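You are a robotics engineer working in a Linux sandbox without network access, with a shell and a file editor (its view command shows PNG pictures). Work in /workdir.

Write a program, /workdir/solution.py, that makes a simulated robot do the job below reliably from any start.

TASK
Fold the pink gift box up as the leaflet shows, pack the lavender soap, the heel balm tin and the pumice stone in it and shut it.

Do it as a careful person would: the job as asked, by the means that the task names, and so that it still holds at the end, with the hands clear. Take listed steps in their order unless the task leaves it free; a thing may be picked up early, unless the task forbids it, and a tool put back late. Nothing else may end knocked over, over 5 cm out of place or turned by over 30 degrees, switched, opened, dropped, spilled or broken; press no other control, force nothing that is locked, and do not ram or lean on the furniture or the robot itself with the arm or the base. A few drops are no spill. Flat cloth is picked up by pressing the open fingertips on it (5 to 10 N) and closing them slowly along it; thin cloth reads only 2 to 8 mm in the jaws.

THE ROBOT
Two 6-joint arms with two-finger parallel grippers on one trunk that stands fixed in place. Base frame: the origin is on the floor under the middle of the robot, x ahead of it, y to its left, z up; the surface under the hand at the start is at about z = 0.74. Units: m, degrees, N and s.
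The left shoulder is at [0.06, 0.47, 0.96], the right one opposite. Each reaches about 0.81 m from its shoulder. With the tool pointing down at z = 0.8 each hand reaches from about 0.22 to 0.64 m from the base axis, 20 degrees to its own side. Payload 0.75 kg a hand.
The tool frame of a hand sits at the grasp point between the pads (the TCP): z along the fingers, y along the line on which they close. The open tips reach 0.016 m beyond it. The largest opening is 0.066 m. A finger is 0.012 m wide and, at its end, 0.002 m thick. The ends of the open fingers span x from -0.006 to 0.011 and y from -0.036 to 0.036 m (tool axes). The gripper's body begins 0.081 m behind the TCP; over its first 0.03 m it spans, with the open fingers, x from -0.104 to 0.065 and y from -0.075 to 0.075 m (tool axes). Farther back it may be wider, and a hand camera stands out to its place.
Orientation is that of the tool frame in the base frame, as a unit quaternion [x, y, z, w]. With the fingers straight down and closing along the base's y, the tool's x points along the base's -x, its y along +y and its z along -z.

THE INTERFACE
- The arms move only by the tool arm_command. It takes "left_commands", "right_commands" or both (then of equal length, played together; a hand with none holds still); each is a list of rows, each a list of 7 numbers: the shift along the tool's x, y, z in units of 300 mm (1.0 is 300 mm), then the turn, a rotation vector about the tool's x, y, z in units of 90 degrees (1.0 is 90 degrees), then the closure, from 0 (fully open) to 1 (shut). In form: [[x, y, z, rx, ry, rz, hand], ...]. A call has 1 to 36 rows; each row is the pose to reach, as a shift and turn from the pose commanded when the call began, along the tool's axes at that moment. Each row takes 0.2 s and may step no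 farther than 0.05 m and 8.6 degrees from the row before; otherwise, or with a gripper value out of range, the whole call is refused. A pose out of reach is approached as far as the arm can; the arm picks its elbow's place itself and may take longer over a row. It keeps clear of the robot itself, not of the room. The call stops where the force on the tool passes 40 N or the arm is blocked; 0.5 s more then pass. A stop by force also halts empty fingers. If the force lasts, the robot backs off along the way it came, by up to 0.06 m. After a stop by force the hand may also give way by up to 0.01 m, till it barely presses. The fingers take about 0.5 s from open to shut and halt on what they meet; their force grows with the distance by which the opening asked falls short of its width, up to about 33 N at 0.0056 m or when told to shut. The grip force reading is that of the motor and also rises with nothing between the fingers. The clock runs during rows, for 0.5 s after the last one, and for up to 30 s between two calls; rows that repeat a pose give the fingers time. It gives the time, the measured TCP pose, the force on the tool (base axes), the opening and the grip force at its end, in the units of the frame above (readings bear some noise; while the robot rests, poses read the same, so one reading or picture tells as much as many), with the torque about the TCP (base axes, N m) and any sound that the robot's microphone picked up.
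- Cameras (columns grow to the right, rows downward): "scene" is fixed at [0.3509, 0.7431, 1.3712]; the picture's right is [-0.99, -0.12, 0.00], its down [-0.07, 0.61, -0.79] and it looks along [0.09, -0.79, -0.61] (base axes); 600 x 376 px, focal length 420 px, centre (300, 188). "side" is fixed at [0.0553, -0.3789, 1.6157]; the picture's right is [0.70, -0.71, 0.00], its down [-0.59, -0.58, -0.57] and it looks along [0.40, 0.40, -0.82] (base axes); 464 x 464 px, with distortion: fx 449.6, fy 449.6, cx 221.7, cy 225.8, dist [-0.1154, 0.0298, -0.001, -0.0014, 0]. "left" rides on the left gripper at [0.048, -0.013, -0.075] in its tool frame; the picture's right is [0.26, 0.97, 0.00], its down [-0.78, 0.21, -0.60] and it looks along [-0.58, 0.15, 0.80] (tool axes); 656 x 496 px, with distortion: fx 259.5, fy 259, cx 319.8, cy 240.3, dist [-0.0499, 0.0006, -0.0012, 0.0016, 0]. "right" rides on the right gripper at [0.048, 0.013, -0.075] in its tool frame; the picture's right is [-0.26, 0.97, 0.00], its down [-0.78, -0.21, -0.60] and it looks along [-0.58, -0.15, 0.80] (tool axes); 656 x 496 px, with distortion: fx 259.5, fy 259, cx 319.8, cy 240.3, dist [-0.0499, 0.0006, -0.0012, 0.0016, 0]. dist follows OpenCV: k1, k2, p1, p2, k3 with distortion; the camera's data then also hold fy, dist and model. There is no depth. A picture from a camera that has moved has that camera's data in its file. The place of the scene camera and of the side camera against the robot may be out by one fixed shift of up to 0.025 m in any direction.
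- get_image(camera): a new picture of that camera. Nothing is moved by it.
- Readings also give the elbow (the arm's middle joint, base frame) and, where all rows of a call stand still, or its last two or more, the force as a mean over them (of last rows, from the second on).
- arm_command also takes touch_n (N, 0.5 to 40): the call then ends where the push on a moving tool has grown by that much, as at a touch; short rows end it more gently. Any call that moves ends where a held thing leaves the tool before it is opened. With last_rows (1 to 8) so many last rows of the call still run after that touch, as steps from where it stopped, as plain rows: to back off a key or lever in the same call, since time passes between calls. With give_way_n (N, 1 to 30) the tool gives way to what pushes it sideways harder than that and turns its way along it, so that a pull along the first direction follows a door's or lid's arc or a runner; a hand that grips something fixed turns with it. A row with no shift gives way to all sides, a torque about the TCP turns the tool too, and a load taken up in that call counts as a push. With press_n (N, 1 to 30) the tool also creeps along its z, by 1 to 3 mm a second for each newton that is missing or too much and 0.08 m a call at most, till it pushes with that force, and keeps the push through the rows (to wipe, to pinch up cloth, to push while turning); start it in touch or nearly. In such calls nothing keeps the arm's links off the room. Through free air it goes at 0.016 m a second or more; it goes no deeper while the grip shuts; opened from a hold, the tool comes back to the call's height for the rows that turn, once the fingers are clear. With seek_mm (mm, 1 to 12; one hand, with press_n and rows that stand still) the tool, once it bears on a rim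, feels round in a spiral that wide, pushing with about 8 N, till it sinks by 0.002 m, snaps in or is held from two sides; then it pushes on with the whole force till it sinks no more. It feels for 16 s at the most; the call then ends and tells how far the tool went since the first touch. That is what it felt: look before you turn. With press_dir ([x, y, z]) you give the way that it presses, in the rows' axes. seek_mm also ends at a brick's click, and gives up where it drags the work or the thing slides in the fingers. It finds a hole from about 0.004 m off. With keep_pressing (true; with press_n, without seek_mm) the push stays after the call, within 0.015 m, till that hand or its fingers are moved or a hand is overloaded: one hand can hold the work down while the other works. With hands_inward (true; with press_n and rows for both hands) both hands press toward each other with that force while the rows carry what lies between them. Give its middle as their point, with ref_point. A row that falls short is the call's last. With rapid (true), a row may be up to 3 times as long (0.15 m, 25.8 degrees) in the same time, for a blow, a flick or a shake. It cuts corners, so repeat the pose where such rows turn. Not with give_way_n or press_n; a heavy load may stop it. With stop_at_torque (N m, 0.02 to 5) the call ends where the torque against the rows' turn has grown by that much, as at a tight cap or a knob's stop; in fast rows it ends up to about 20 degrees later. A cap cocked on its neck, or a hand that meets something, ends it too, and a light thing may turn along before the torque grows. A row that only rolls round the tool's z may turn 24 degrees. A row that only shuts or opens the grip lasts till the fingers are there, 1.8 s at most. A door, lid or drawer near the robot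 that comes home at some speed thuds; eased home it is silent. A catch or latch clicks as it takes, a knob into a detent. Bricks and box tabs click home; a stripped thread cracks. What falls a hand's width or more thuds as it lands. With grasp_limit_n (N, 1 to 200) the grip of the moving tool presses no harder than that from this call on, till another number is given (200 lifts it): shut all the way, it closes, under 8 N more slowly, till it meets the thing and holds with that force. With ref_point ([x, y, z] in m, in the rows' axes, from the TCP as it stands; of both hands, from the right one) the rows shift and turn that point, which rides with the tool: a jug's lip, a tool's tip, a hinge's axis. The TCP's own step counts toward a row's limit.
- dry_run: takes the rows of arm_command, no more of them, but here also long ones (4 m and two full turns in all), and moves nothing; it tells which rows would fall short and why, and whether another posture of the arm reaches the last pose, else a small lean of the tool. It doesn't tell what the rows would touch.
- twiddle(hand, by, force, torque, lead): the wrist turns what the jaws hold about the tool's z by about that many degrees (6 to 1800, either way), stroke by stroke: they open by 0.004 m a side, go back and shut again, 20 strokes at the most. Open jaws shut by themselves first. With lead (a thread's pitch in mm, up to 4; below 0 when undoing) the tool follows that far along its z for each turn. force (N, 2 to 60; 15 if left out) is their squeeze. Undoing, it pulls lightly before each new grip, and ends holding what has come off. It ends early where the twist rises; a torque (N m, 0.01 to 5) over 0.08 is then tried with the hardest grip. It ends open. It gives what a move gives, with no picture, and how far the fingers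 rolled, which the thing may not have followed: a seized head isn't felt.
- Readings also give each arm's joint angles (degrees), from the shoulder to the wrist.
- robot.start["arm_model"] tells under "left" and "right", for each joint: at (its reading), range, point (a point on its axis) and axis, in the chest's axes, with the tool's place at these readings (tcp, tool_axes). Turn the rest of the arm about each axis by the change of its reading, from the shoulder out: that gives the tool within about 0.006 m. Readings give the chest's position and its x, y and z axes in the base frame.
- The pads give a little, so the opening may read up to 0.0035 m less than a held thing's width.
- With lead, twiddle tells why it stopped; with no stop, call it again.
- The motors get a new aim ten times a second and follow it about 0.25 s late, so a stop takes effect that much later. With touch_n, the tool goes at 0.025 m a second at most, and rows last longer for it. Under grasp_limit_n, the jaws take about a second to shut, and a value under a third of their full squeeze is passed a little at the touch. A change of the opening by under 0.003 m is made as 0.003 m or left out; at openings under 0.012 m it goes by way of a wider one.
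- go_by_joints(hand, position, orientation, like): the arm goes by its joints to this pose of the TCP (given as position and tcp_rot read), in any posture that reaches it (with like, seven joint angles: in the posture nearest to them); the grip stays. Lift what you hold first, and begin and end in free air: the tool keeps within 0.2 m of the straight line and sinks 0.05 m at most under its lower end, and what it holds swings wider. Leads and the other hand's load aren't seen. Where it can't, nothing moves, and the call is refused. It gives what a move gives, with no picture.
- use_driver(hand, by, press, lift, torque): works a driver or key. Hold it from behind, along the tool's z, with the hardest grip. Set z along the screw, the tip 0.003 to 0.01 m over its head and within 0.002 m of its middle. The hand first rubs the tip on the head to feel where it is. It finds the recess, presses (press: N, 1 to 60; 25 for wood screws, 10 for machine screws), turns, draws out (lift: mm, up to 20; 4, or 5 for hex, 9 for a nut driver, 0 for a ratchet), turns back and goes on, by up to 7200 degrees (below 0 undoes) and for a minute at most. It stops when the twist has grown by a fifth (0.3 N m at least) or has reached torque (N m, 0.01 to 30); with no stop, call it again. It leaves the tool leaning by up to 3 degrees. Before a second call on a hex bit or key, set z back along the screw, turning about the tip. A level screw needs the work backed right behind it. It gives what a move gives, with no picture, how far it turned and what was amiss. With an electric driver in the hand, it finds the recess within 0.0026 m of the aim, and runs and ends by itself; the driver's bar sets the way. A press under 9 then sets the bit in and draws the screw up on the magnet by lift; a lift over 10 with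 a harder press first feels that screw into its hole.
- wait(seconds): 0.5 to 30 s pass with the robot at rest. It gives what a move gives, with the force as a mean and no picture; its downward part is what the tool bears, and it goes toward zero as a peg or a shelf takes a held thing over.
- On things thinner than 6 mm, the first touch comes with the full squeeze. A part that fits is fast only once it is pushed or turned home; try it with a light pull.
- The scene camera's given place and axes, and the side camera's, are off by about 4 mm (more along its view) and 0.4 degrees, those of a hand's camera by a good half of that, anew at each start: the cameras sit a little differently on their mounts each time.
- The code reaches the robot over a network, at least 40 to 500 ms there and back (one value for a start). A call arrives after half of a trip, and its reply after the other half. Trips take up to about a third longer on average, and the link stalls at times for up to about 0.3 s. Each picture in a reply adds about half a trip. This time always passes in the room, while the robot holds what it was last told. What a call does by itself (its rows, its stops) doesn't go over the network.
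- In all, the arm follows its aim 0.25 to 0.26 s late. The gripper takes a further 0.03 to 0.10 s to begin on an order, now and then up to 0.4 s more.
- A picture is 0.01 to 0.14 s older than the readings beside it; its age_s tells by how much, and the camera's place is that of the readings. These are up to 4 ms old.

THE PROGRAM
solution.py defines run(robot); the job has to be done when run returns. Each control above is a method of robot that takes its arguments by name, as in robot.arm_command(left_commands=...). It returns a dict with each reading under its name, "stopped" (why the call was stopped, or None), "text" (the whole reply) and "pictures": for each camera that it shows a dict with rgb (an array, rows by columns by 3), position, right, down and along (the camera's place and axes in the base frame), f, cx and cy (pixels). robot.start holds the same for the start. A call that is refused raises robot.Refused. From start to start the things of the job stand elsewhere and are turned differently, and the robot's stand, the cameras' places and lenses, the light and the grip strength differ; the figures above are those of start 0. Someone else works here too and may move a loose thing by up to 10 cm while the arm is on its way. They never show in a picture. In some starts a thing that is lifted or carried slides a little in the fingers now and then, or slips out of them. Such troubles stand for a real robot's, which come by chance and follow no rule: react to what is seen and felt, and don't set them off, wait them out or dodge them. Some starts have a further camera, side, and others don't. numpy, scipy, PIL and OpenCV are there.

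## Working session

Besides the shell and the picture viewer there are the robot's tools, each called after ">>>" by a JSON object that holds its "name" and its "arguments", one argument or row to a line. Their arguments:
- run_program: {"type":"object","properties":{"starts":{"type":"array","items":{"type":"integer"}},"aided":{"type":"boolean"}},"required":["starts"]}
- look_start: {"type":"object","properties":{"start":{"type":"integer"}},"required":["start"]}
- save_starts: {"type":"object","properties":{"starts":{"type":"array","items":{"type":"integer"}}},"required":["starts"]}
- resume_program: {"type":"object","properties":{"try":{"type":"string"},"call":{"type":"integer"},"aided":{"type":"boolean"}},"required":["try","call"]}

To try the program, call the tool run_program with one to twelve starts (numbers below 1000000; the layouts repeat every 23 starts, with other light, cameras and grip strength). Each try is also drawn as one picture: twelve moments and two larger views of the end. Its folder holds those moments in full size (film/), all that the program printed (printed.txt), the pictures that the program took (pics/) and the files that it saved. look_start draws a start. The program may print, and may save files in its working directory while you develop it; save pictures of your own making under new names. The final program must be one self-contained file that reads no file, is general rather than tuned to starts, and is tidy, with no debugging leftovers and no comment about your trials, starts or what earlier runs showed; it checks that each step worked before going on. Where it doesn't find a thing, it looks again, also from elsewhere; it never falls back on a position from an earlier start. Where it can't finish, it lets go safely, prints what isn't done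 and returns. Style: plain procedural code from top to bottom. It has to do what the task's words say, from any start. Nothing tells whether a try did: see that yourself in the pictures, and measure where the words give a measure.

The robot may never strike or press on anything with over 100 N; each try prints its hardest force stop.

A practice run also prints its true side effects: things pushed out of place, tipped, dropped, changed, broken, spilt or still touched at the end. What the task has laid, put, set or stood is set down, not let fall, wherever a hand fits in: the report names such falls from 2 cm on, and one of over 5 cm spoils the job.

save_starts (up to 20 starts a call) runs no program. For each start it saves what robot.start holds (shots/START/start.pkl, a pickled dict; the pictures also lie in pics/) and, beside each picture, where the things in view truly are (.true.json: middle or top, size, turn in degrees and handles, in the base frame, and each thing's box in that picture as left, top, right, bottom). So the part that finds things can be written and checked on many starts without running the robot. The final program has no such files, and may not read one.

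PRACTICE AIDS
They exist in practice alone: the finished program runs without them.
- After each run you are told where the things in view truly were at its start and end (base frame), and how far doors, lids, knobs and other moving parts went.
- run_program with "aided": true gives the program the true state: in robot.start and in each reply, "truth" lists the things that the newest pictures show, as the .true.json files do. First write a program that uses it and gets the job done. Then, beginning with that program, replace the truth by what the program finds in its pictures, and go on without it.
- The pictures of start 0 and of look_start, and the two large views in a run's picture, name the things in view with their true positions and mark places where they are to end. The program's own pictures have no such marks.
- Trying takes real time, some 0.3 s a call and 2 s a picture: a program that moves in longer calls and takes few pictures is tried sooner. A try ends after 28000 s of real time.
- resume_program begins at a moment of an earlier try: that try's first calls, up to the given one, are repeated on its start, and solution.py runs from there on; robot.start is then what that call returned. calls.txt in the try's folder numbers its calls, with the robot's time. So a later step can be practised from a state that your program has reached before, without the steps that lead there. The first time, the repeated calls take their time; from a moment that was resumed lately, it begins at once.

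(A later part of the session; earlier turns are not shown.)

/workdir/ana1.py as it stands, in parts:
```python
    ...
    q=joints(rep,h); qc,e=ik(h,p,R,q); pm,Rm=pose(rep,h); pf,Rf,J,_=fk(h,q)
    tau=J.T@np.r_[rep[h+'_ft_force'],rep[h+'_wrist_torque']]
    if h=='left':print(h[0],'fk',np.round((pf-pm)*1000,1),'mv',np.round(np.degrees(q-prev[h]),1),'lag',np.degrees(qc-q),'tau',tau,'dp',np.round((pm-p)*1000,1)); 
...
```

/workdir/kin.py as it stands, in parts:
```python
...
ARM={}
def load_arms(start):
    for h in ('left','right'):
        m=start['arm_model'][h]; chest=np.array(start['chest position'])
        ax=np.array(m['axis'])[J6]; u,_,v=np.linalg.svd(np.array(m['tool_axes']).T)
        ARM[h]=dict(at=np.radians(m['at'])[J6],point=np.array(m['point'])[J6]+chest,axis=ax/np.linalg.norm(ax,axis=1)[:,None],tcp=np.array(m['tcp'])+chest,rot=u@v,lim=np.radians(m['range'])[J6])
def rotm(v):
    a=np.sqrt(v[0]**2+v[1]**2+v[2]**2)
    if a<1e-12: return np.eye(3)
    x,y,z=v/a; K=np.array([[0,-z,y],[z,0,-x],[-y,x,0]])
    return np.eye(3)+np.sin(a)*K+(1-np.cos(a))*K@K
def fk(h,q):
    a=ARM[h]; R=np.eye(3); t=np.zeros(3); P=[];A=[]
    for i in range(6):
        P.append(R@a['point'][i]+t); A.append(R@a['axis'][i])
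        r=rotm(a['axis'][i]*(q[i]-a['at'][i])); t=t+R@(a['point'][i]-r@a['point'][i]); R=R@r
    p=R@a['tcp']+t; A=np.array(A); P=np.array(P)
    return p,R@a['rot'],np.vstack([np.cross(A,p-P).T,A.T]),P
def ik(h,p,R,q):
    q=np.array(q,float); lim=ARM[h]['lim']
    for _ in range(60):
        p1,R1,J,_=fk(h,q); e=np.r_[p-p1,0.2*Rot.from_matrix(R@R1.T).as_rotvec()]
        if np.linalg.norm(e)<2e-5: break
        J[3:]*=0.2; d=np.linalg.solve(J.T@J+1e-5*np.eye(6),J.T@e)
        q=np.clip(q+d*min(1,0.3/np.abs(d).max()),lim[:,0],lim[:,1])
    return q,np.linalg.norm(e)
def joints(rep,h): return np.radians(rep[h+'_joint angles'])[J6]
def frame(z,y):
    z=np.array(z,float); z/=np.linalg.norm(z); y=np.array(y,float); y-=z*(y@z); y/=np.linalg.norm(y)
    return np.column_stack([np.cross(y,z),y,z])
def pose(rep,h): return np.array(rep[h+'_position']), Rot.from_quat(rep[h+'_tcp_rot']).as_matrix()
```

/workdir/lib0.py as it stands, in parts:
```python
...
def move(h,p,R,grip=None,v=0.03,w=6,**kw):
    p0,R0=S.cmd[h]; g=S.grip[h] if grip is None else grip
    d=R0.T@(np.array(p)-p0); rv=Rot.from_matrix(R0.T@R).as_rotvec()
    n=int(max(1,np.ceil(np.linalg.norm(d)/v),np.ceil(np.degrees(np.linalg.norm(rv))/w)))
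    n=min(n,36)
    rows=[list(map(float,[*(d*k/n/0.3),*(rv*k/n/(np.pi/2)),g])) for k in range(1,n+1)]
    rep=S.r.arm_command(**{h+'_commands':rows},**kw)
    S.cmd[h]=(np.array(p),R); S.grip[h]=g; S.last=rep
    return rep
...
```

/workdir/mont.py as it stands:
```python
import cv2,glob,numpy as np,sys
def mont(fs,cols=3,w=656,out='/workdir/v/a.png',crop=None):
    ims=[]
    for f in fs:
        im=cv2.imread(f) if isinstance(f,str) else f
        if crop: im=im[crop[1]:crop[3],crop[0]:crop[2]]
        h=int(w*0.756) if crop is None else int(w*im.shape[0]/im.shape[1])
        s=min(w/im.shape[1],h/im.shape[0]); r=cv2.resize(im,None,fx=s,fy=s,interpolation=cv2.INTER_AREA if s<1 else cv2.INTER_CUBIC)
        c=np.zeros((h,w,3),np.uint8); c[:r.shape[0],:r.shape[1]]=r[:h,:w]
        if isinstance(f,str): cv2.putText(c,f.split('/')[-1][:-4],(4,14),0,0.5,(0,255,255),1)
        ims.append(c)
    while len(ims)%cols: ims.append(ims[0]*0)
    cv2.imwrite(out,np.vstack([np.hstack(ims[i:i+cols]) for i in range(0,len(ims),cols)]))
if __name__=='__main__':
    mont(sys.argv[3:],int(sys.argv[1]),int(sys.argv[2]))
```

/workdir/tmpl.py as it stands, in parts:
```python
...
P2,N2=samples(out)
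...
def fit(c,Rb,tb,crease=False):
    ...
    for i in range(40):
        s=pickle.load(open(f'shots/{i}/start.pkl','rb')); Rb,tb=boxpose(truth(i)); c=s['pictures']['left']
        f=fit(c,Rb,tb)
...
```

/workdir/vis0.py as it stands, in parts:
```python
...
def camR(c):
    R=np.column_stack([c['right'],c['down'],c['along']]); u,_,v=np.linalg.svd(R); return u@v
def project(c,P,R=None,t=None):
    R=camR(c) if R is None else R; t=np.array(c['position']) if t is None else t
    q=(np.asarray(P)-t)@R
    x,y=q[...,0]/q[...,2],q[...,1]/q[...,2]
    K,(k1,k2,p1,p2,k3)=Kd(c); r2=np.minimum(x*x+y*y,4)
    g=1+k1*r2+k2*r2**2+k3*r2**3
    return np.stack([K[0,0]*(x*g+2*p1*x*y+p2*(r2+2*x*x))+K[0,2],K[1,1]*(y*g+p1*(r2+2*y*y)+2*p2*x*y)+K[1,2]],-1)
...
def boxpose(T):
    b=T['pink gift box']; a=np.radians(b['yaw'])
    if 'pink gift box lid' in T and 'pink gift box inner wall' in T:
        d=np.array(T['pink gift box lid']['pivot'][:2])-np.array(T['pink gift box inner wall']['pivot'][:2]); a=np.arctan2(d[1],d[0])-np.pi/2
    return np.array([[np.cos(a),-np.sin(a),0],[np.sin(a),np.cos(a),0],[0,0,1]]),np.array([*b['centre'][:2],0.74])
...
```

View /workdir/v/a.png

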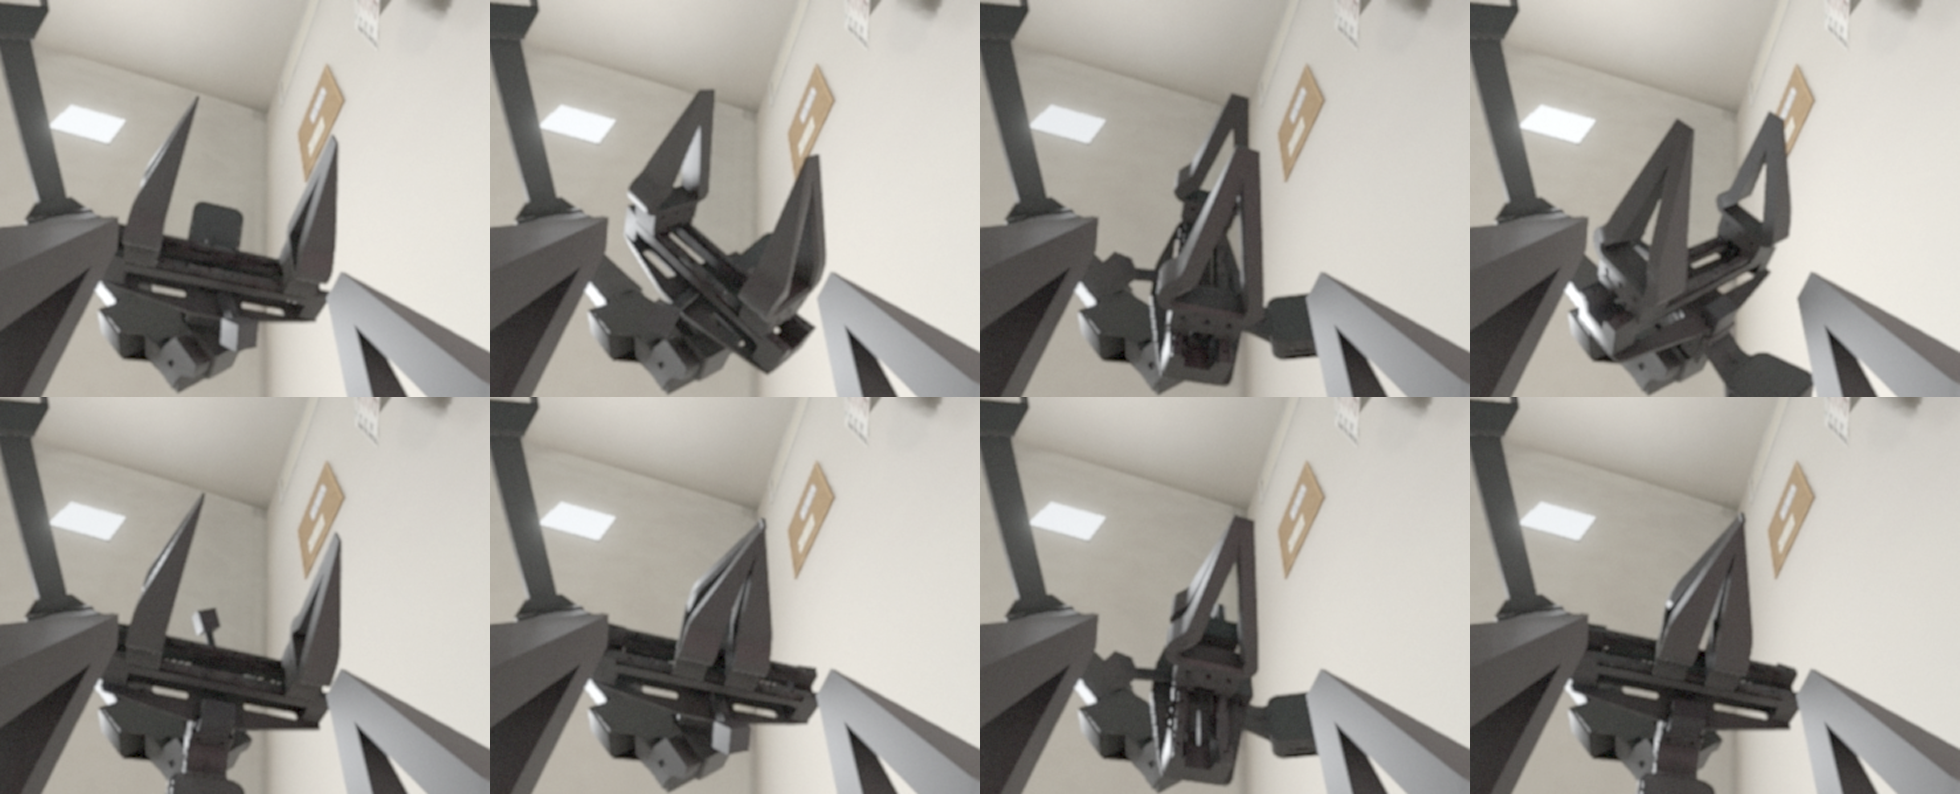

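```bash
cd /workdir; python3 - <<'E'
from vis0 import *
from kin import *
st,log=pickle.load(open('runs/006_start6/log.pkl','rb'))
ims=[]
for i,ax,off in ((6,0,0),(2,0,0.033),(5,1,-0.01),(7,1,0.01),(0,1,-0.01)):
    h,cmd,rep,c=log[i]; p,R=pose(rep,'right'); print(R.T@(np.array(c['position'])-p))
    s=2.4; a=np.arange(-110*s,80*s)/s/1000 if ax==0 else np.arange(-80*s,80*s)/s/1000; z=np.arange(-160*s,30*s)/s/1000
    A,Z=np.meshgrid(a,z); sg=np.sign((R.T@(np.array(c['position'])-p))[1-ax])
    P=np.stack([A,A*0+off*sg,Z] if ax==0 else [A*0+off,A,Z],-1)
    uv=project(c,P@R.T+p).astype(np.float32); im=cv2.remap(c['rgb'],uv[...,0],uv[...,1],cv2.INTER_CUBIC); im=np.uint8((im/255.)**0.55*255)[:,:,::-1].copy()
    for k in range(-160,90,20):
        col=(0,0,255) if k==0 else (255,128,0)
        x=int((k-a[0]*1000)*s); y=int((k+160)*s); im[y:y+1,::3]=col
        if x>=0: im[::3,x:x+1]=col
    ims.append(im)
cv2.imwrite('v/a.png',np.hstack(ims))
E
```

```text
[0.01581168 0.17251358 0.07157642]
[0.01448053 0.17421345 0.07045239]
[ 0.17234696 -0.01481802  0.07104211]
[-0.17239135  0.01651895  0.0703724 ]
[ 0.17699853 -0.01210016  0.06946974]
```

View /workdir/v/a.png

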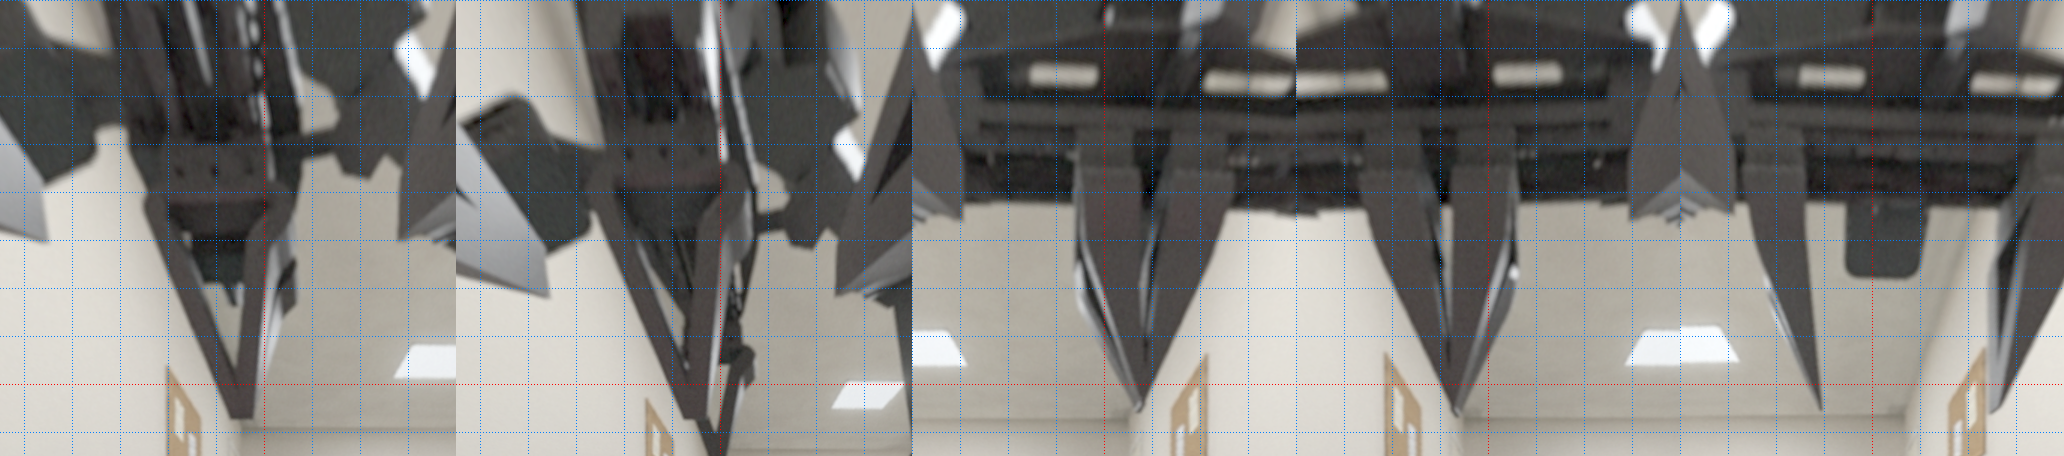

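```bash
cd /workdir; cat > lib1.py <<'E'
import numpy as np, pickle, os
from kin import *
from scipy.optimize import least_squares
import tmpl
tmpl.P2[:,1]+=0.0007
from vis0 import *
np.set_printoptions(linewidth=200,suppress=True,precision=1)
HANDS=('left','right')
S={}
DEAD=np.radians([0.3,0.7,0.6,0.3,0.2,0.3])
KP=np.array([150.,110,110,30,30,10])
_log=open('log.txt','w')
def log(*a): print(*a,file=_log,flush=True)
def call(name,**kw):
    rep=getattr(S['robot'],name)(**kw); S['n']+=1; S['last']=rep
    if rep['stopped']: log('STOP',rep['stopped'])
    for l in rep['text'].split('\n'):
        if l and not l.startswith(('left_','right_','chest','time_s','taken')) and 'joints allow' not in l: log('   TXT',l)
    for t in rep.get('truth',[]) or []: S['T'][t['name'].replace('pink gift box ','')]=t
    return rep
def init(robot):
    S.update(robot=robot,n=0,last=robot.start,T={},grip={h:0. for h in HANDS},off={h:np.zeros(6) for h in HANDS},mount={h:np.zeros(3) for h in HANDS},cmd={},aim={},lag={},obs={h:[] for h in HANDS},hist=[])
    load_arms(robot.start); S['ARM']=ARM
    for t in robot.start.get('truth',[]): S['T'][t['name'].replace('pink gift box ','')]=t
def save(name):
    pickle.dump({k:v for k,v in S.items() if k!='robot'},open(name+'.pkl','wb')); log('saved',name,'at call',S['n'])
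def restore(robot,path):
    S.update(pickle.load(open(path,'rb'))); S['robot']=robot; ARM.update(S['ARM'])
def qread(h):
    return ik(h,*pose(S['last'],h),joints(S['last'],h))[0]
def tool(h): return fk(h,qread(h)+S['off'][h])[:2]
def reset(h,p,R):
    rep=call('go_by_joints',hand=h,position=list(map(float,p)),orientation=list(map(float,Rot.from_matrix(R).as_quat())))
    S['cmd'][h]=(np.array(p),R); q=qread(h); S['lag'][h]=ik(h,p,R,q)[0]-q; S['aim'][h]=q+S['off'][h]
def line(h,way,v=0.025,w=5):
    p0,R0=fk(h,S['aim'][h])[:2]; out=[]
    for p,R in way:
        p=np.array(p,float); rv=Rot.from_matrix(R0.T@R).as_rotvec()
        n=int(max(1,np.ceil(np.linalg.norm(p-p0)/v),np.ceil(np.degrees(np.linalg.norm(rv))/w)))
        out+=[(p0+(p-p0)*k/n,R0@rotm(rv*k/n)) for k in range(1,n+1)]; p0,R0=p,R
    return out
def play(paths,grip={},force={},ff=1.0,**kw):
    n=max(map(len,paths.values())); cmds={}
    for h,path in paths.items():
        path=path+[path[-1]]*(n-len(path)); q=S['aim'][h]; lag=S['lag'][h]; cmds[h]=[]
        F0=S.setdefault('F',{}).get(h,np.zeros(3)); F1=np.array(force.get(h,F0),float)
        for k,(p,R) in enumerate(path):
            q1,e=ik(h,p,R,q)
            if e>5e-4: raise RuntimeError(f'unreachable {h} {p} {np.degrees(q1)} {e}')
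            d=q1-q; lag=lag+(ff*DEAD*np.sign(d)-lag)*(1-np.exp(-np.abs(d)/np.radians(0.4))); q=q1
            F=F0+(F1-F0)*(k+1)/n
            cmds[h].append(fk(h,q-S['off'][h]+lag+fk(h,q)[2][:3].T@F/KP)[:2])
        S['aim'][h]=q; S['lag'][h]=lag; S['F'][h]=F1; S['grip'][h]=grip.get(h,S['grip'][h])
    for i in range(0,n,36):
        args={}
        for h in paths:
            p0,R0=S['cmd'][h]
            args[h+'_commands']=[list(map(float,[*(R0.T@(p-p0)/0.3),*(Rot.from_matrix(R0.T@R).as_rotvec()/(np.pi/2)),S['grip'][h]])) for p,R in cmds[h][i:i+36]]
            S['cmd'][h]=cmds[h][i:i+36][-1]
        call('arm_command',**args,**kw)
    for h in paths: S['hist'].append((h,S['aim'][h]-S['off'][h],ik(h,*S['cmd'][h],S['aim'][h])[0],qread(h),S['last'][h+'_ft_force'],S['last'][h+'_wrist_torque']))
def go(h,*way,grip=None,force=None,v=0.025,w=5,**kw):
    play({h:line(h,way,v,w)},{} if grip is None else {h:grip},{} if force is None else {h:force},**kw)
def aim(h): return fk(h,S['aim'][h])[:2]
def settle(h,tol=0.001,n=3):
    for _ in range(n):
        e=S['aim'][h]-qread(h)-S['off'][h]
        if np.linalg.norm(tool(h)[0]-aim(h)[0])<tol: break
        S['lag'][h]=np.clip(S['lag'][h]+e,-2*DEAD-0.005,2*DEAD+0.005); play({h:[aim(h)]})
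def boxT():
    b=S['T']['pink gift box']; a=np.radians(b['yaw']); return rotm(np.array([0,0,a])),np.array([*b['centre'][:2],0.74])
def B(x,y,z):
    R,t=boxT(); return R@np.array([x,y,z])/1000+t
def inB(p):
    R,t=boxT(); return R.T@(p-t)*1000
def FB(z,y): return boxT()[0]@frame(z,y)
def pic(cam): return call('get_image',camera=cam)['pictures'][cam]
def calib(h):
    c=pic(h); Rb,tb=boxT(); f=tmpl.fit(c,Rb,tb); Rc,tc,_,_,n,md=f
    pm,Rm=pose(S['last'],h); rel=camR(c).T@(pm-np.array(c['position'])); S['obs'][h].append((qread(h),Rb@(tc+Rc@rel)+tb,Rb@Rc@camR(c).T@Rm))
    sig=np.r_[np.radians([0.8,0.8,0.8,2.5,2,2.5]),[0.002]*3]
    def res(x):
        r=[x/sig]
        for q,pt,Rt in S['obs'][h]:
            p,R,_,_=fk(h,q+x[:6]); r+=[(p+R@x[6:]-pt)/0.001,Rot.from_matrix(R@Rt.T).as_rotvec()/0.005]
        return np.concatenate(r)
    x=least_squares(res,np.zeros(9),x_scale=sig).x
    S['aim'][h]=S['aim'][h]+x[:6]-S['off'][h]; S['off'][h]=x[:6]; S['mount'][h]=x[6:]
    log('calib',h,n,round(md,2),np.degrees(x[:6]),x[6:]*1000)
def tipB(h,pt=(0,0,0.016)):
    p,R=tool(h); return inB(p+R@np.array(pt))
def at(P,R,pt=(0,0,0.016)): return (P-R@np.array(pt),R)
def angles(*names,cam=None):
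    if cam: pic(cam)
    b=S['T']['pink gift box']
    return ' '.join(f"{n}={S['T'][n]['now']:.0f}" for n in names if n in S['T'])+f" box={b['centre']},{b['yaw']},t{b['tilt']}"
E
cat > solution.py <<'E'
import sys; sys.path.insert(0,'/workdir')
from lib1 import *
def run(robot):
    init(robot); D=frame([0,0,-1],[0,1,0])
    reset('left',[0.35,0.3,1.0],D); reset('right',[0.35,-0.3,1.0],D)
    for h,sg in (('left',1),('right',-1)):
        for p,z,y in (((-20,sg*70,150),(0.2,-sg*0.3,-1),(sg*0.6,1,0)),((0,sg*20,100),(0.1,-sg*0.6,-1),(1,0,0)),((-30,sg*60,120),(0.3,-sg*0.3,-1),(0,1,0))):
            go(h,(B(*p),FB(z,np.array(y)*(sg if y[1]==0 else 1)))); log(h,'err',(tool(h)[0]-aim(h)[0])*1000); calib(h)
        go(h,([0.35,sg*0.3,0.95],D))
    save('cal')
    h='right'; R=FB((0.3,0.6,-1),(-1,0,0))
    go(h,at(B(30,-30,40),R),grip=1); settle(h)
    for z in (10,3,0,-3,-6,-10,-15,-20,-25,-30):
        go(h,at(B(30,-30,z),R),v=0.01); log(z,tipB(h),S['last'][h+'_ft_force'],S['last'][h+'_wrist_torque'],np.degrees(S['hist'][-1][2]-S['hist'][-1][3]))
    go(h,at(B(30,-30,-20),R))
    h='left'; R=FB((0.35,-0.5,-1),(1,0,0.35)); pad=(0,-0.033,0.016)
    go(h,at(B(-150,20,60),R,pad)); go(h,at(B(-150,20,12),R,pad)); settle(h); log('pre',tipB(h,pad))
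    pic('left'); save('pre')
    for x,z in ((-150,4),(-150,0),(-150,-3),(-144,-3),(-140,-3),(-136,-3),(-132,-3),(-130,2),(-129,6),(-127,10),(-124,15),(-120,22),(-110,30)):
        go(h,at(B(x,20,z),R,pad),v=0.004); log(x,z,tipB(h,pad),S['last'][h+'_ft_force'],angles('left side',cam='left' if x>-137 else None))
    save('end')
E
```

```text
(no output)
```

>>> {"name": "run_program", "arguments": {
  "starts": [14],
  "aided": true
}}

```text
start 14: the program crashed; ended at 8 s after 4 calls; force stops 0; side effects: none; picture: runs/007_start14/film.png
truly, at the start (base frame, m): pink gift box middle [0.39, -0.014, 0.741], turned 3.0 degrees; lavender soap middle [0.563, -0.291, 0.752], turned -104.0 degrees; pink gift box inside top [0.39, -0.013, 0.743], turned 3.0 degrees; heel balm tin middle [0.486, -0.278, 0.752], turned -87.0 degrees; pumice stone middle [0.404, -0.253, 0.751], turned -79.0 degrees; pink gift box left side middle [0.275, -0.021, 0.741], turned to 0.0 degrees (shut 90.0, open 0.0); pink gift box back wall middle [0.385, 0.086, 0.741], turned to -0.0 degrees (shut 90.0, open 0.0); pink gift box left back ear middle [0.269, 0.079, 0.741], turned to 0.0 degrees (shut 90.0, open 0.0); pink gift box front wall middle [0.396, -0.115, 0.741], turned to -0.0 degrees (shut 90.0, open 0.0); pink gift box left front ear middle [0.281, -0.123, 0.741], turned to -0.0 degrees (shut 90.0, open 0.0); pink gift box wall top middle [0.398, -0.142, 0.741], turned to -0.0 degrees (shut 90.0, open 0.0); pink gift box right side middle [0.506, -0.008, 0.741], turned to 0.0 degrees (shut 90.0, open 0.0); pink gift box right back ear middle [0.5, 0.092, 0.741], turned to 0.0 degrees (shut 90.0, open 0.0); pink gift box lid middle [0.379, 0.182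, 0.741], turned to 0.0 degrees (shut 90.0, open 0.0); pink gift box inner wall middle [0.399, -0.169, 0.741], turned to 0.0 degrees (shut 90.0, open 0.0); pink gift box left lid wing middle [0.274, 0.179, 0.741], turned to 0.0 degrees (shut 90.0, open 0.0)
truly, at the end (base frame, m): pink gift box middle [0.39, -0.014, 0.741], turned 3.0 degrees; lavender soap middle [0.563, -0.291, 0.752], turned -104.0 degrees; pink gift box inside top [0.39, -0.013, 0.743], turned 3.0 degrees; heel balm tin middle [0.486, -0.278, 0.752], turned -87.0 degrees; pumice stone middle [0.404, -0.253, 0.751], turned -79.0 degrees; pink gift box back wall middle [0.385, 0.086, 0.741], turned to -0.0 degrees (shut 90.0, open 0.0); pink gift box left back ear middle [0.269, 0.079, 0.741], turned to 0.0 degrees (shut 90.0, open 0.0); pink gift box left side middle [0.275, -0.021, 0.741], turned to 0.0 degrees (shut 90.0, open 0.0); pink gift box lid middle [0.379, 0.182, 0.741], turned to 0.0 degrees (shut 90.0, open 0.0); pink gift box right back ear middle [0.5, 0.092, 0.741], turned to 0.0 degrees (shut 90.0, open 0.0); pink gift box left lid wing middle [0.274, 0.179, 0.741], turned to 0.0 degrees (shut 90.0, open 0.0); pink gift box right side middle [0.506, -0.008, 0.741], turned to 0.0 degrees (shut 90.0, open 0.0); pink gift box front wall middle [0.396, -0.115, 0.741], turned to -0.0 degrees (shut 90.0, open 0.0); pink gift box right lid wing middle [0.484, 0.191, 0.741], turned to 0.0 degrees (shut 90.0, open 0.0); pink gift box left front ear middle [0.281, -0.123, 0.741], turned to -0.0 degrees (shut 90.0, open 0.0); pink gift box wall top middle [0.398, -0.142, 0.741], turned to -0.0 degrees (shut 90.0, open 0.0)
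truly, parts that move: pink gift box left side turns from 90 (shut) to 0 (open) degrees: 0 at the start, 0 to 0 on the way, 0 at the end; pink gift box back wall turns from 90 (shut) to 0 (open) degrees: -0 at the start, -0 to -0 on the way, -0 at the end; pink gift box left back ear turns from 90 (shut) to 0 (open) degrees: 0 at the start, 0 to 0 on the way, 0 at the end; pink gift box front wall turns from 90 (shut) to 0 (open) degrees: -0 at the start, -0 to -0 on the way, -0 at the end; pink gift box left front ear turns from 90 (shut) to 0 (open) degrees: -0 at the start, -0 to -0 on the way, -0 at the end; pink gift box wall top turns from 90 (shut) to 0 (open) degrees: -0 at the start, -0 to -0 on the way, -0 at the end; pink gift box right side turns from 90 (shut) to 0 (open) degrees: 0 at the start, 0 to 0 on the way, 0 at the end; pink gift box right back ear turns from 90 (shut) to 0 (open) degrees: 0 at the start, 0 to 0 on the way, 0 at the end
Traceback (most recent call last):
  File "solution.py", line 8, in run
    go(h,(B(*p),FB(z,np.array(y)*(sg if y[1]==0 else 1)))); log(h,'err',(tool(h)[0]-aim(h)[0])*1000); calib(h)
                                                                                                      ~~~~~^^^
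  File "/workdir/lib1.py", line 80, in calib
    pm,Rm=pose(S['last'],h); rel=camR(c).T@(pm-np.array(c['position'])); S['obs'][h].append((qread(h),Rb@(tc+Rc@rel)+tb,Rb@Rc@camR(c).T@Rm))
          ~~~~^^^^^^^^^^^^^
  File "/workdir/kin.py", line 34, in pose
    def pose(rep,h): return np.array(rep[h+'_position']), Rot.from_quat(rep[h+'_tcp_rot']).as_matrix()
                                     ~~~^^^^^^^^^^^^^^^
KeyError: 'left_position'
```

```bash
cd /workdir; d=$(ls -d runs/* | tail -1); cat $d/log.txt
```

```text
left err [ -3.9   3.2 -11.6]
```

```bash
cd /workdir; sed -i "s/S\['n'\]+=1; S\['last'\]=rep/S['n']+=1\n    if 'left_position' in rep: S['last']=rep/" lib1.py; sed -i "s/log(h,'err',(tool(h)\[0\]-aim(h)\[0\])\*1000)/log(h,'err',(tool(h)[0]-aim(h)[0])*1000,np.degrees(S['lag'][h])*10,np.degrees(S['hist'][-1][2]-S['hist'][-1][3])*10)/; s/    for h,sg in (('left',1),('right',-1)):/    log(S['last']['text'])\n&/" solution.py
```

```text
(no output)
```

>>> {"name": "run_program", "arguments": {
  "starts": [14],
  "aided": true
}}

```text
start 14: the program ran to its end; ended at 92 s after 58 calls; force stops 1, the hardest at 42 N; side effects: gift box is still touched; picture: runs/008_start14/film.png
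truly, at the start (base frame, m): pink gift box middle [0.39, -0.014, 0.741], turned 3.0 degrees; lavender soap middle [0.563, -0.291, 0.752], turned -104.0 degrees; pink gift box inside top [0.39, -0.013, 0.743], turned 3.0 degrees; heel balm tin middle [0.486, -0.278, 0.752], turned -87.0 degrees; pumice stone middle [0.404, -0.253, 0.751], turned -79.0 degrees; pink gift box left side middle [0.275, -0.021, 0.741], turned to 0.0 degrees (shut 90.0, open 0.0); pink gift box back wall middle [0.385, 0.086, 0.741], turned to -0.0 degrees (shut 90.0, open 0.0); pink gift box left back ear middle [0.269, 0.079, 0.741], turned to 0.0 degrees (shut 90.0, open 0.0); pink gift box front wall middle [0.396, -0.115, 0.741], turned to -0.0 degrees (shut 90.0, open 0.0); pink gift box left front ear middle [0.281, -0.123, 0.741], turned to -0.0 degrees (shut 90.0, open 0.0); pink gift box wall top middle [0.398, -0.142, 0.741], turned to -0.0 degrees (shut 90.0, open 0.0); pink gift box right side middle [0.506, -0.008, 0.741], turned to 0.0 degrees (shut 90.0, open 0.0); pink gift box right back ear middle [0.5, 0.092, 0.741], turned to 0.0 degrees (shut 90.0, open 0.0); pink gift box lid middle [0.379, 0.182, 0.741], turned to 0.0 degrees (shut 90.0, open 0.0); pink gift box inner wall middle [0.399, -0.169, 0.741], turned to 0.0 degrees (shut 90.0, open 0.0); pink gift box left lid wing middle [0.274, 0.179, 0.741], turned to 0.0 degrees (shut 90.0, open 0.0)
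truly, at the end (base frame, m): pink gift box middle [0.467, 0.067, 0.741], turned 6.0 degrees; lavender soap middle [0.563, -0.291, 0.752], turned -104.0 degrees; pink gift box inside top [0.467, 0.068, 0.743], turned 6.0 degrees; heel balm tin middle [0.486, -0.278, 0.752], turned -87.0 degrees; pumice stone middle [0.404, -0.253, 0.751], turned -79.0 degrees; pink gift box front wall middle [0.478, -0.034, 0.742], turned to 0.0 degrees (shut 90.0, open 0.0); pink gift box left side middle [0.352, 0.054, 0.742], turned to 1.1 degrees (shut 90.0, open 0.0); pink gift box wall top middle [0.481, -0.061, 0.742], turned to -0.0 degrees (shut 90.0, open 0.0); pink gift box left back ear middle [0.342, 0.154, 0.742], turned to 0.2 degrees (shut 90.0, open 0.0); pink gift box right side middle [0.582, 0.079, 0.742], turned to 0.1 degrees (shut 90.0, open 0.0); pink gift box right front ear middle [0.593, -0.023, 0.742], turned to 0.0 degrees (shut 90.0, open 0.0); pink gift box inner wall middle [0.484, -0.088, 0.742], turned to -0.0 degrees (shut 90.0, open 0.0); pink gift box back wall middle [0.457, 0.167, 0.741], turned to -0.0 degrees (shut 90.0, open 0.0); pink gift box left front ear middle [0.363, -0.047, 0.742], turned to 0.0 degrees (shut 90.0, open 0.0); pink gift box right back ear middle [0.572, 0.178, 0.742], turned to 0.0 degrees (shut 90.0, open 0.0); pink gift box left lid wing middle [0.342, 0.254, 0.742], turned to 0.0 degrees (shut 90.0, open 0.0)
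truly, parts that move: pink gift box left side turns from 90 (shut) to 0 (open) degrees: 0 at the start, 0 to 1.3 on the way, 1.1 at the end; pink gift box back wall turns from 90 (shut) to 0 (open) degrees: -0 at the start, -0 to -0 on the way, -0 at the end; pink gift box left back ear turns from 90 (shut) to 0 (open) degrees: 0 at the start, 0 to 0.2 on the way, 0.2 at the end; pink gift box front wall turns from 90 (shut) to 0 (open) degrees: -0 at the start, -0 to -0 on the way, 0 at the end; pink gift box left front ear turns from 90 (shut) to 0 (open) degrees: -0 at the start, -0 to -0 on the way, 0 at the end; pink gift box wall top turns from 90 (shut) to 0 (open) degrees: -0 at the start, -0 to -0 on the way, -0 at the end; pink gift box right side turns from 90 (shut) to 0 (open) degrees: 0 at the start, 0 to 0.1 on the way, 0.1 at the end; pink gift box right back ear turns from 90 (shut) to 0 (open) degrees: 0 at the start, 0 to 0 on the way, 0 at the end
```

```bash
cd /workdir; d=$(ls -d runs/* | tail -1); cat $d/log.txt
```

```text
time_s: 4.3
left_position: [0.3489, 0.2983, 0.9927]
left_tcp_rot: [0.001, 1.0, 0.006, -0.01]
left_ft_force: [5.6, -4.6, 1.4]
left_wrist_torque: [-0.03, 0.09, 0.1]
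left_gripper_width: 0.066
left_finger_force: 0.1
left_joint angles: [30.8, -2.0, 0.0, 105.5, 0.0, 77.9, 30.7]
left_elbow: [0.1021, 0.4448, 1.262]
right_position: [0.3505, -0.3011, 0.9986]
right_tcp_rot: [-0.001, 1.0, -0.001, -0.004]
right_ft_force: [1.5, -0.3, 3.2]
right_wrist_torque: [0.01, 0.08, 0.08]
right_gripper_width: 0.066
right_finger_force: 0.0
right_joint angles: [30.1, -2.8, 0.0, 105.2, 0.2, 78.1, 29.8]
right_elbow: [0.0989, -0.4481, 1.2631]
chest position: [-0.0001, -0.0, 0.96]
chest axes: [[1.0, 0.0, 0.0], [0.0, 1.0, 0.0], [0.0, 0.0, 1.0]]
left err [ -3.7   3.5 -11.6] [ 3.   7.  -6.  -1.9 -2.  -3. ] [  2.2  -2.7 -10.1  -2.5  -6.3  -1.8]
calib left 92 0.07 [-1.  -0.1  0.2  3.8 -1.2  0.6] [ 0.2  1.1 -0.1]
left err [ -3.4   4.4 -13.9] [-3.   7.  -6.   3.  -0.4 -3. ] [ -3.2  -3.3 -12.6   3.6   1.9  -4.9]
calib left 78 0.08 [-0.9 -0.6  0.8  3.7 -1.   0.7] [-2.7 -0.8  0.7]
left err [ -2.3   5.2 -13.6] [ 3.  -7.  -4.4 -3.   2.   3. ] [  3.  -19.5  -7.8   0.1  -1.9   1.8]
calib left 77 0.1 [-0.8 -0.5  0.4  3.2 -0.9  1.3] [-1.  -1.6  1.4]
right err [ -3.3  -1.6 -12.4] [ 3.  7. -6.  3. -2. -3.] [ 2.4 -6.  -7.8 -0.6 -4.  -2.5]
calib right 116 0.13 [ 0.7  0.3  0.2 -1.2 -0.9  0.4] [0.4 0.6 0.3]
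right err [ -4.8  -3.8 -13.1] [-3.   7.  -6.   3.   1.9 -3. ] [ -3.9  -3.4 -11.6   3.7   0.9  -5.5]
calib right 105 0.06 [ 0.8  0.1  0.2 -1.2 -0.8  0.4] [ 0.1 -0.1  1. ]
right err [ -4.6  -7.6 -15.2] [ 3. -7.  1. -3.  2.  3.] [  4.1 -18.1  -8.8  -4.    0.1   8.9]
calib right 83 0.1 [ 0.6  0.3 -0.3 -1.2 -0.3  0.4] [0.9 1.5 1.2]
saved cal at call 16
10 [ 26.2 -30.5   6.9] [-5.8, -6.7, 11.5] [-0.1, 0.12, 0.04] [-0.   0.3 -0.7 -0.2 -0.3  0.1]
3 [ 26.6 -31.4   6.9] [-8.3, -7.9, 17.6] [-0.09, 0.13, 0.04] [-0.2  1.  -0.6 -0.5 -0.4  0.5]
0 [ 26.5 -30.8   6.7] [-8.9, -10.2, 18.4] [-0.1, -0.06, -0.01] [-0.   1.3 -0.3  0.8 -0.2 -0.8]
-3 [ 26.4 -31.5   6.8] [-9.8, -10.7, 21.3] [-0.11, -0.06, -0.05] [-0.2  1.6 -0.5 -0.   0.2  0.1]
-6 [ 27.  -31.1   6.8] [-10.5, -11.6, 22.1] [-0.09, -0.05, -0.05] [-0.1  1.9 -0.5 -0.2  0.3  0.3]
-10 [ 26.7 -30.6   6.7] [-10.3, -12.0, 25.7] [-0.14, -0.09, -0.03] [-0.1  2.2 -0.4 -0.1  0.1  0.1]
-15 [ 27.  -30.8   6.8] [-12.7, -13.3, 26.2] [-0.13, -0.04, -0.03] [-0.1  2.7 -0.4 -0.5 -0.   0.4]
-20 [ 27.  -30.9   6.9] [-11.7, -13.2, 27.8] [-0.11, -0.03, -0.06] [-0.   3.  -0.4 -0.7  0.4  0.4]
-25 [ 27.  -30.3   6.8] [-11.3, -13.3, 27.3] [-0.14, 0.01, -0.05] [-0.1  3.4 -0.3 -0.4  0.4  0.1]
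-30 [ 27.  -30.6   6.8] [-15.4, -14.1, 30.9] [-0.11, -0.05, -0.02] [-0.1  3.6 -0.  -0.5  0.4  0. ]
pre [-150.3   19.9    8.5]
saved pre at call 37
-150 4 [-150.5   19.8    4.2] [-8.6, 10.2, 16.5] left side=0 box=[0.467, 0.066, 0.741],6.0,t0
-150 0 [-149.9   18.6    4.1] [-11.8, 15.3, 23.7] left side=0 box=[0.467, 0.066, 0.741],6.0,t0
STOP stopped in row 1 (left hand): the force on the tool passed its limit at 42 N (the readings are from after the stop); the commanded pose is now the measured one
   TXT stops so far: 1, the hardest at 42 N
   TXT stopped in row 1 (left hand): the force on the tool passed its limit at 42 N (the readings are from after the stop); the commanded pose is now the measured one
-150 -3 [-149.5   17.9    4.4] [1.0, -0.2, 0.3] left side=0 box=[0.467, 0.066, 0.741],6.0,t0
   TXT stops so far: 1, the hardest at 42 N
-144 -3 [-147.9   18.8    4.6] [-0.9, 0.5, 2.7] left side=0 box=[0.467, 0.066, 0.741],6.0,t0
   TXT stops so far: 1, the hardest at 42 N
-140 -3 [-144.5   20.5    4.7] [-2.8, 4.0, 3.0] left side=0 box=[0.467, 0.066, 0.741],6.0,t0
   TXT stops so far: 1, the hardest at 42 N
-136 -3 [-140.8   21.1    4.5] [-2.5, 4.3, 4.0] left side=0 box=[0.467, 0.066, 0.741],6.0,t0
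   TXT stops so far: 1, the hardest at 42 N
-132 -3 [-138.4   20.9    4.4] [-5.8, 5.2, 5.8] left side=0 box=[0.467, 0.066, 0.741],6.0,t0
   TXT stops so far: 1, the hardest at 42 N
-130 2 [-138.2   18.8    7.8] [-1.5, -0.9, -3.7] left side=1 box=[0.467, 0.067, 0.741],6.0,t0
   TXT stops so far: 1, the hardest at 42 N
-129 6 [-131.5   19.2   15.4] [1.1, -3.7, -5.2] left side=1 box=[0.467, 0.067, 0.741],6.0,t0
   TXT stops so far: 1, the hardest at 42 N
-127 10 [-131.9   21.4   17.4] [-0.4, 0.3, -3.9] left side=1 box=[0.467, 0.067, 0.741],6.0,t0
   TXT stops so far: 1, the hardest at 42 N
-124 15 [-129.4   21.1   22.1] [-1.5, 0.2, -4.3] left side=1 box=[0.467, 0.067, 0.741],6.0,t0
   TXT stops so far: 1, the hardest at 42 N
-120 22 [-126.5   20.4   29.1] [-1.3, -0.2, -5.1] left side=1 box=[0.467, 0.067, 0.741],6.0,t0
   TXT stops so far: 1, the hardest at 42 N
-110 30 [-114.9   20.7   37.7] [-1.5, 0.1, -4.7] left side=1 box=[0.467, 0.067, 0.741],6.0,t0
saved end at call 58
```

```bash
cd /workdir; d=$(ls -d runs/* | tail -1); ls $d/pics/*.png | xargs -n1 basename | tr '\n' ' '; python3 mont.py 4 480 $d/film/0[1-7]*.png $d/film/10*.png $(ls $d/pics/*_right.png | tail -1) $(ls $d/pics/*_left.png | sed -n '5p;7p;9p')
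```

```text
000_left.png 000_right.png 000_scene.png 000_side.png 005_left.png 007_left.png 010_left.png 014_right.png 016_right.png 019_right.png 046_left.png 055_left.png 057_left.png 060_left.png 062_left.png 065_left.png 067_left.png 069_left.png 072_left.png 
```

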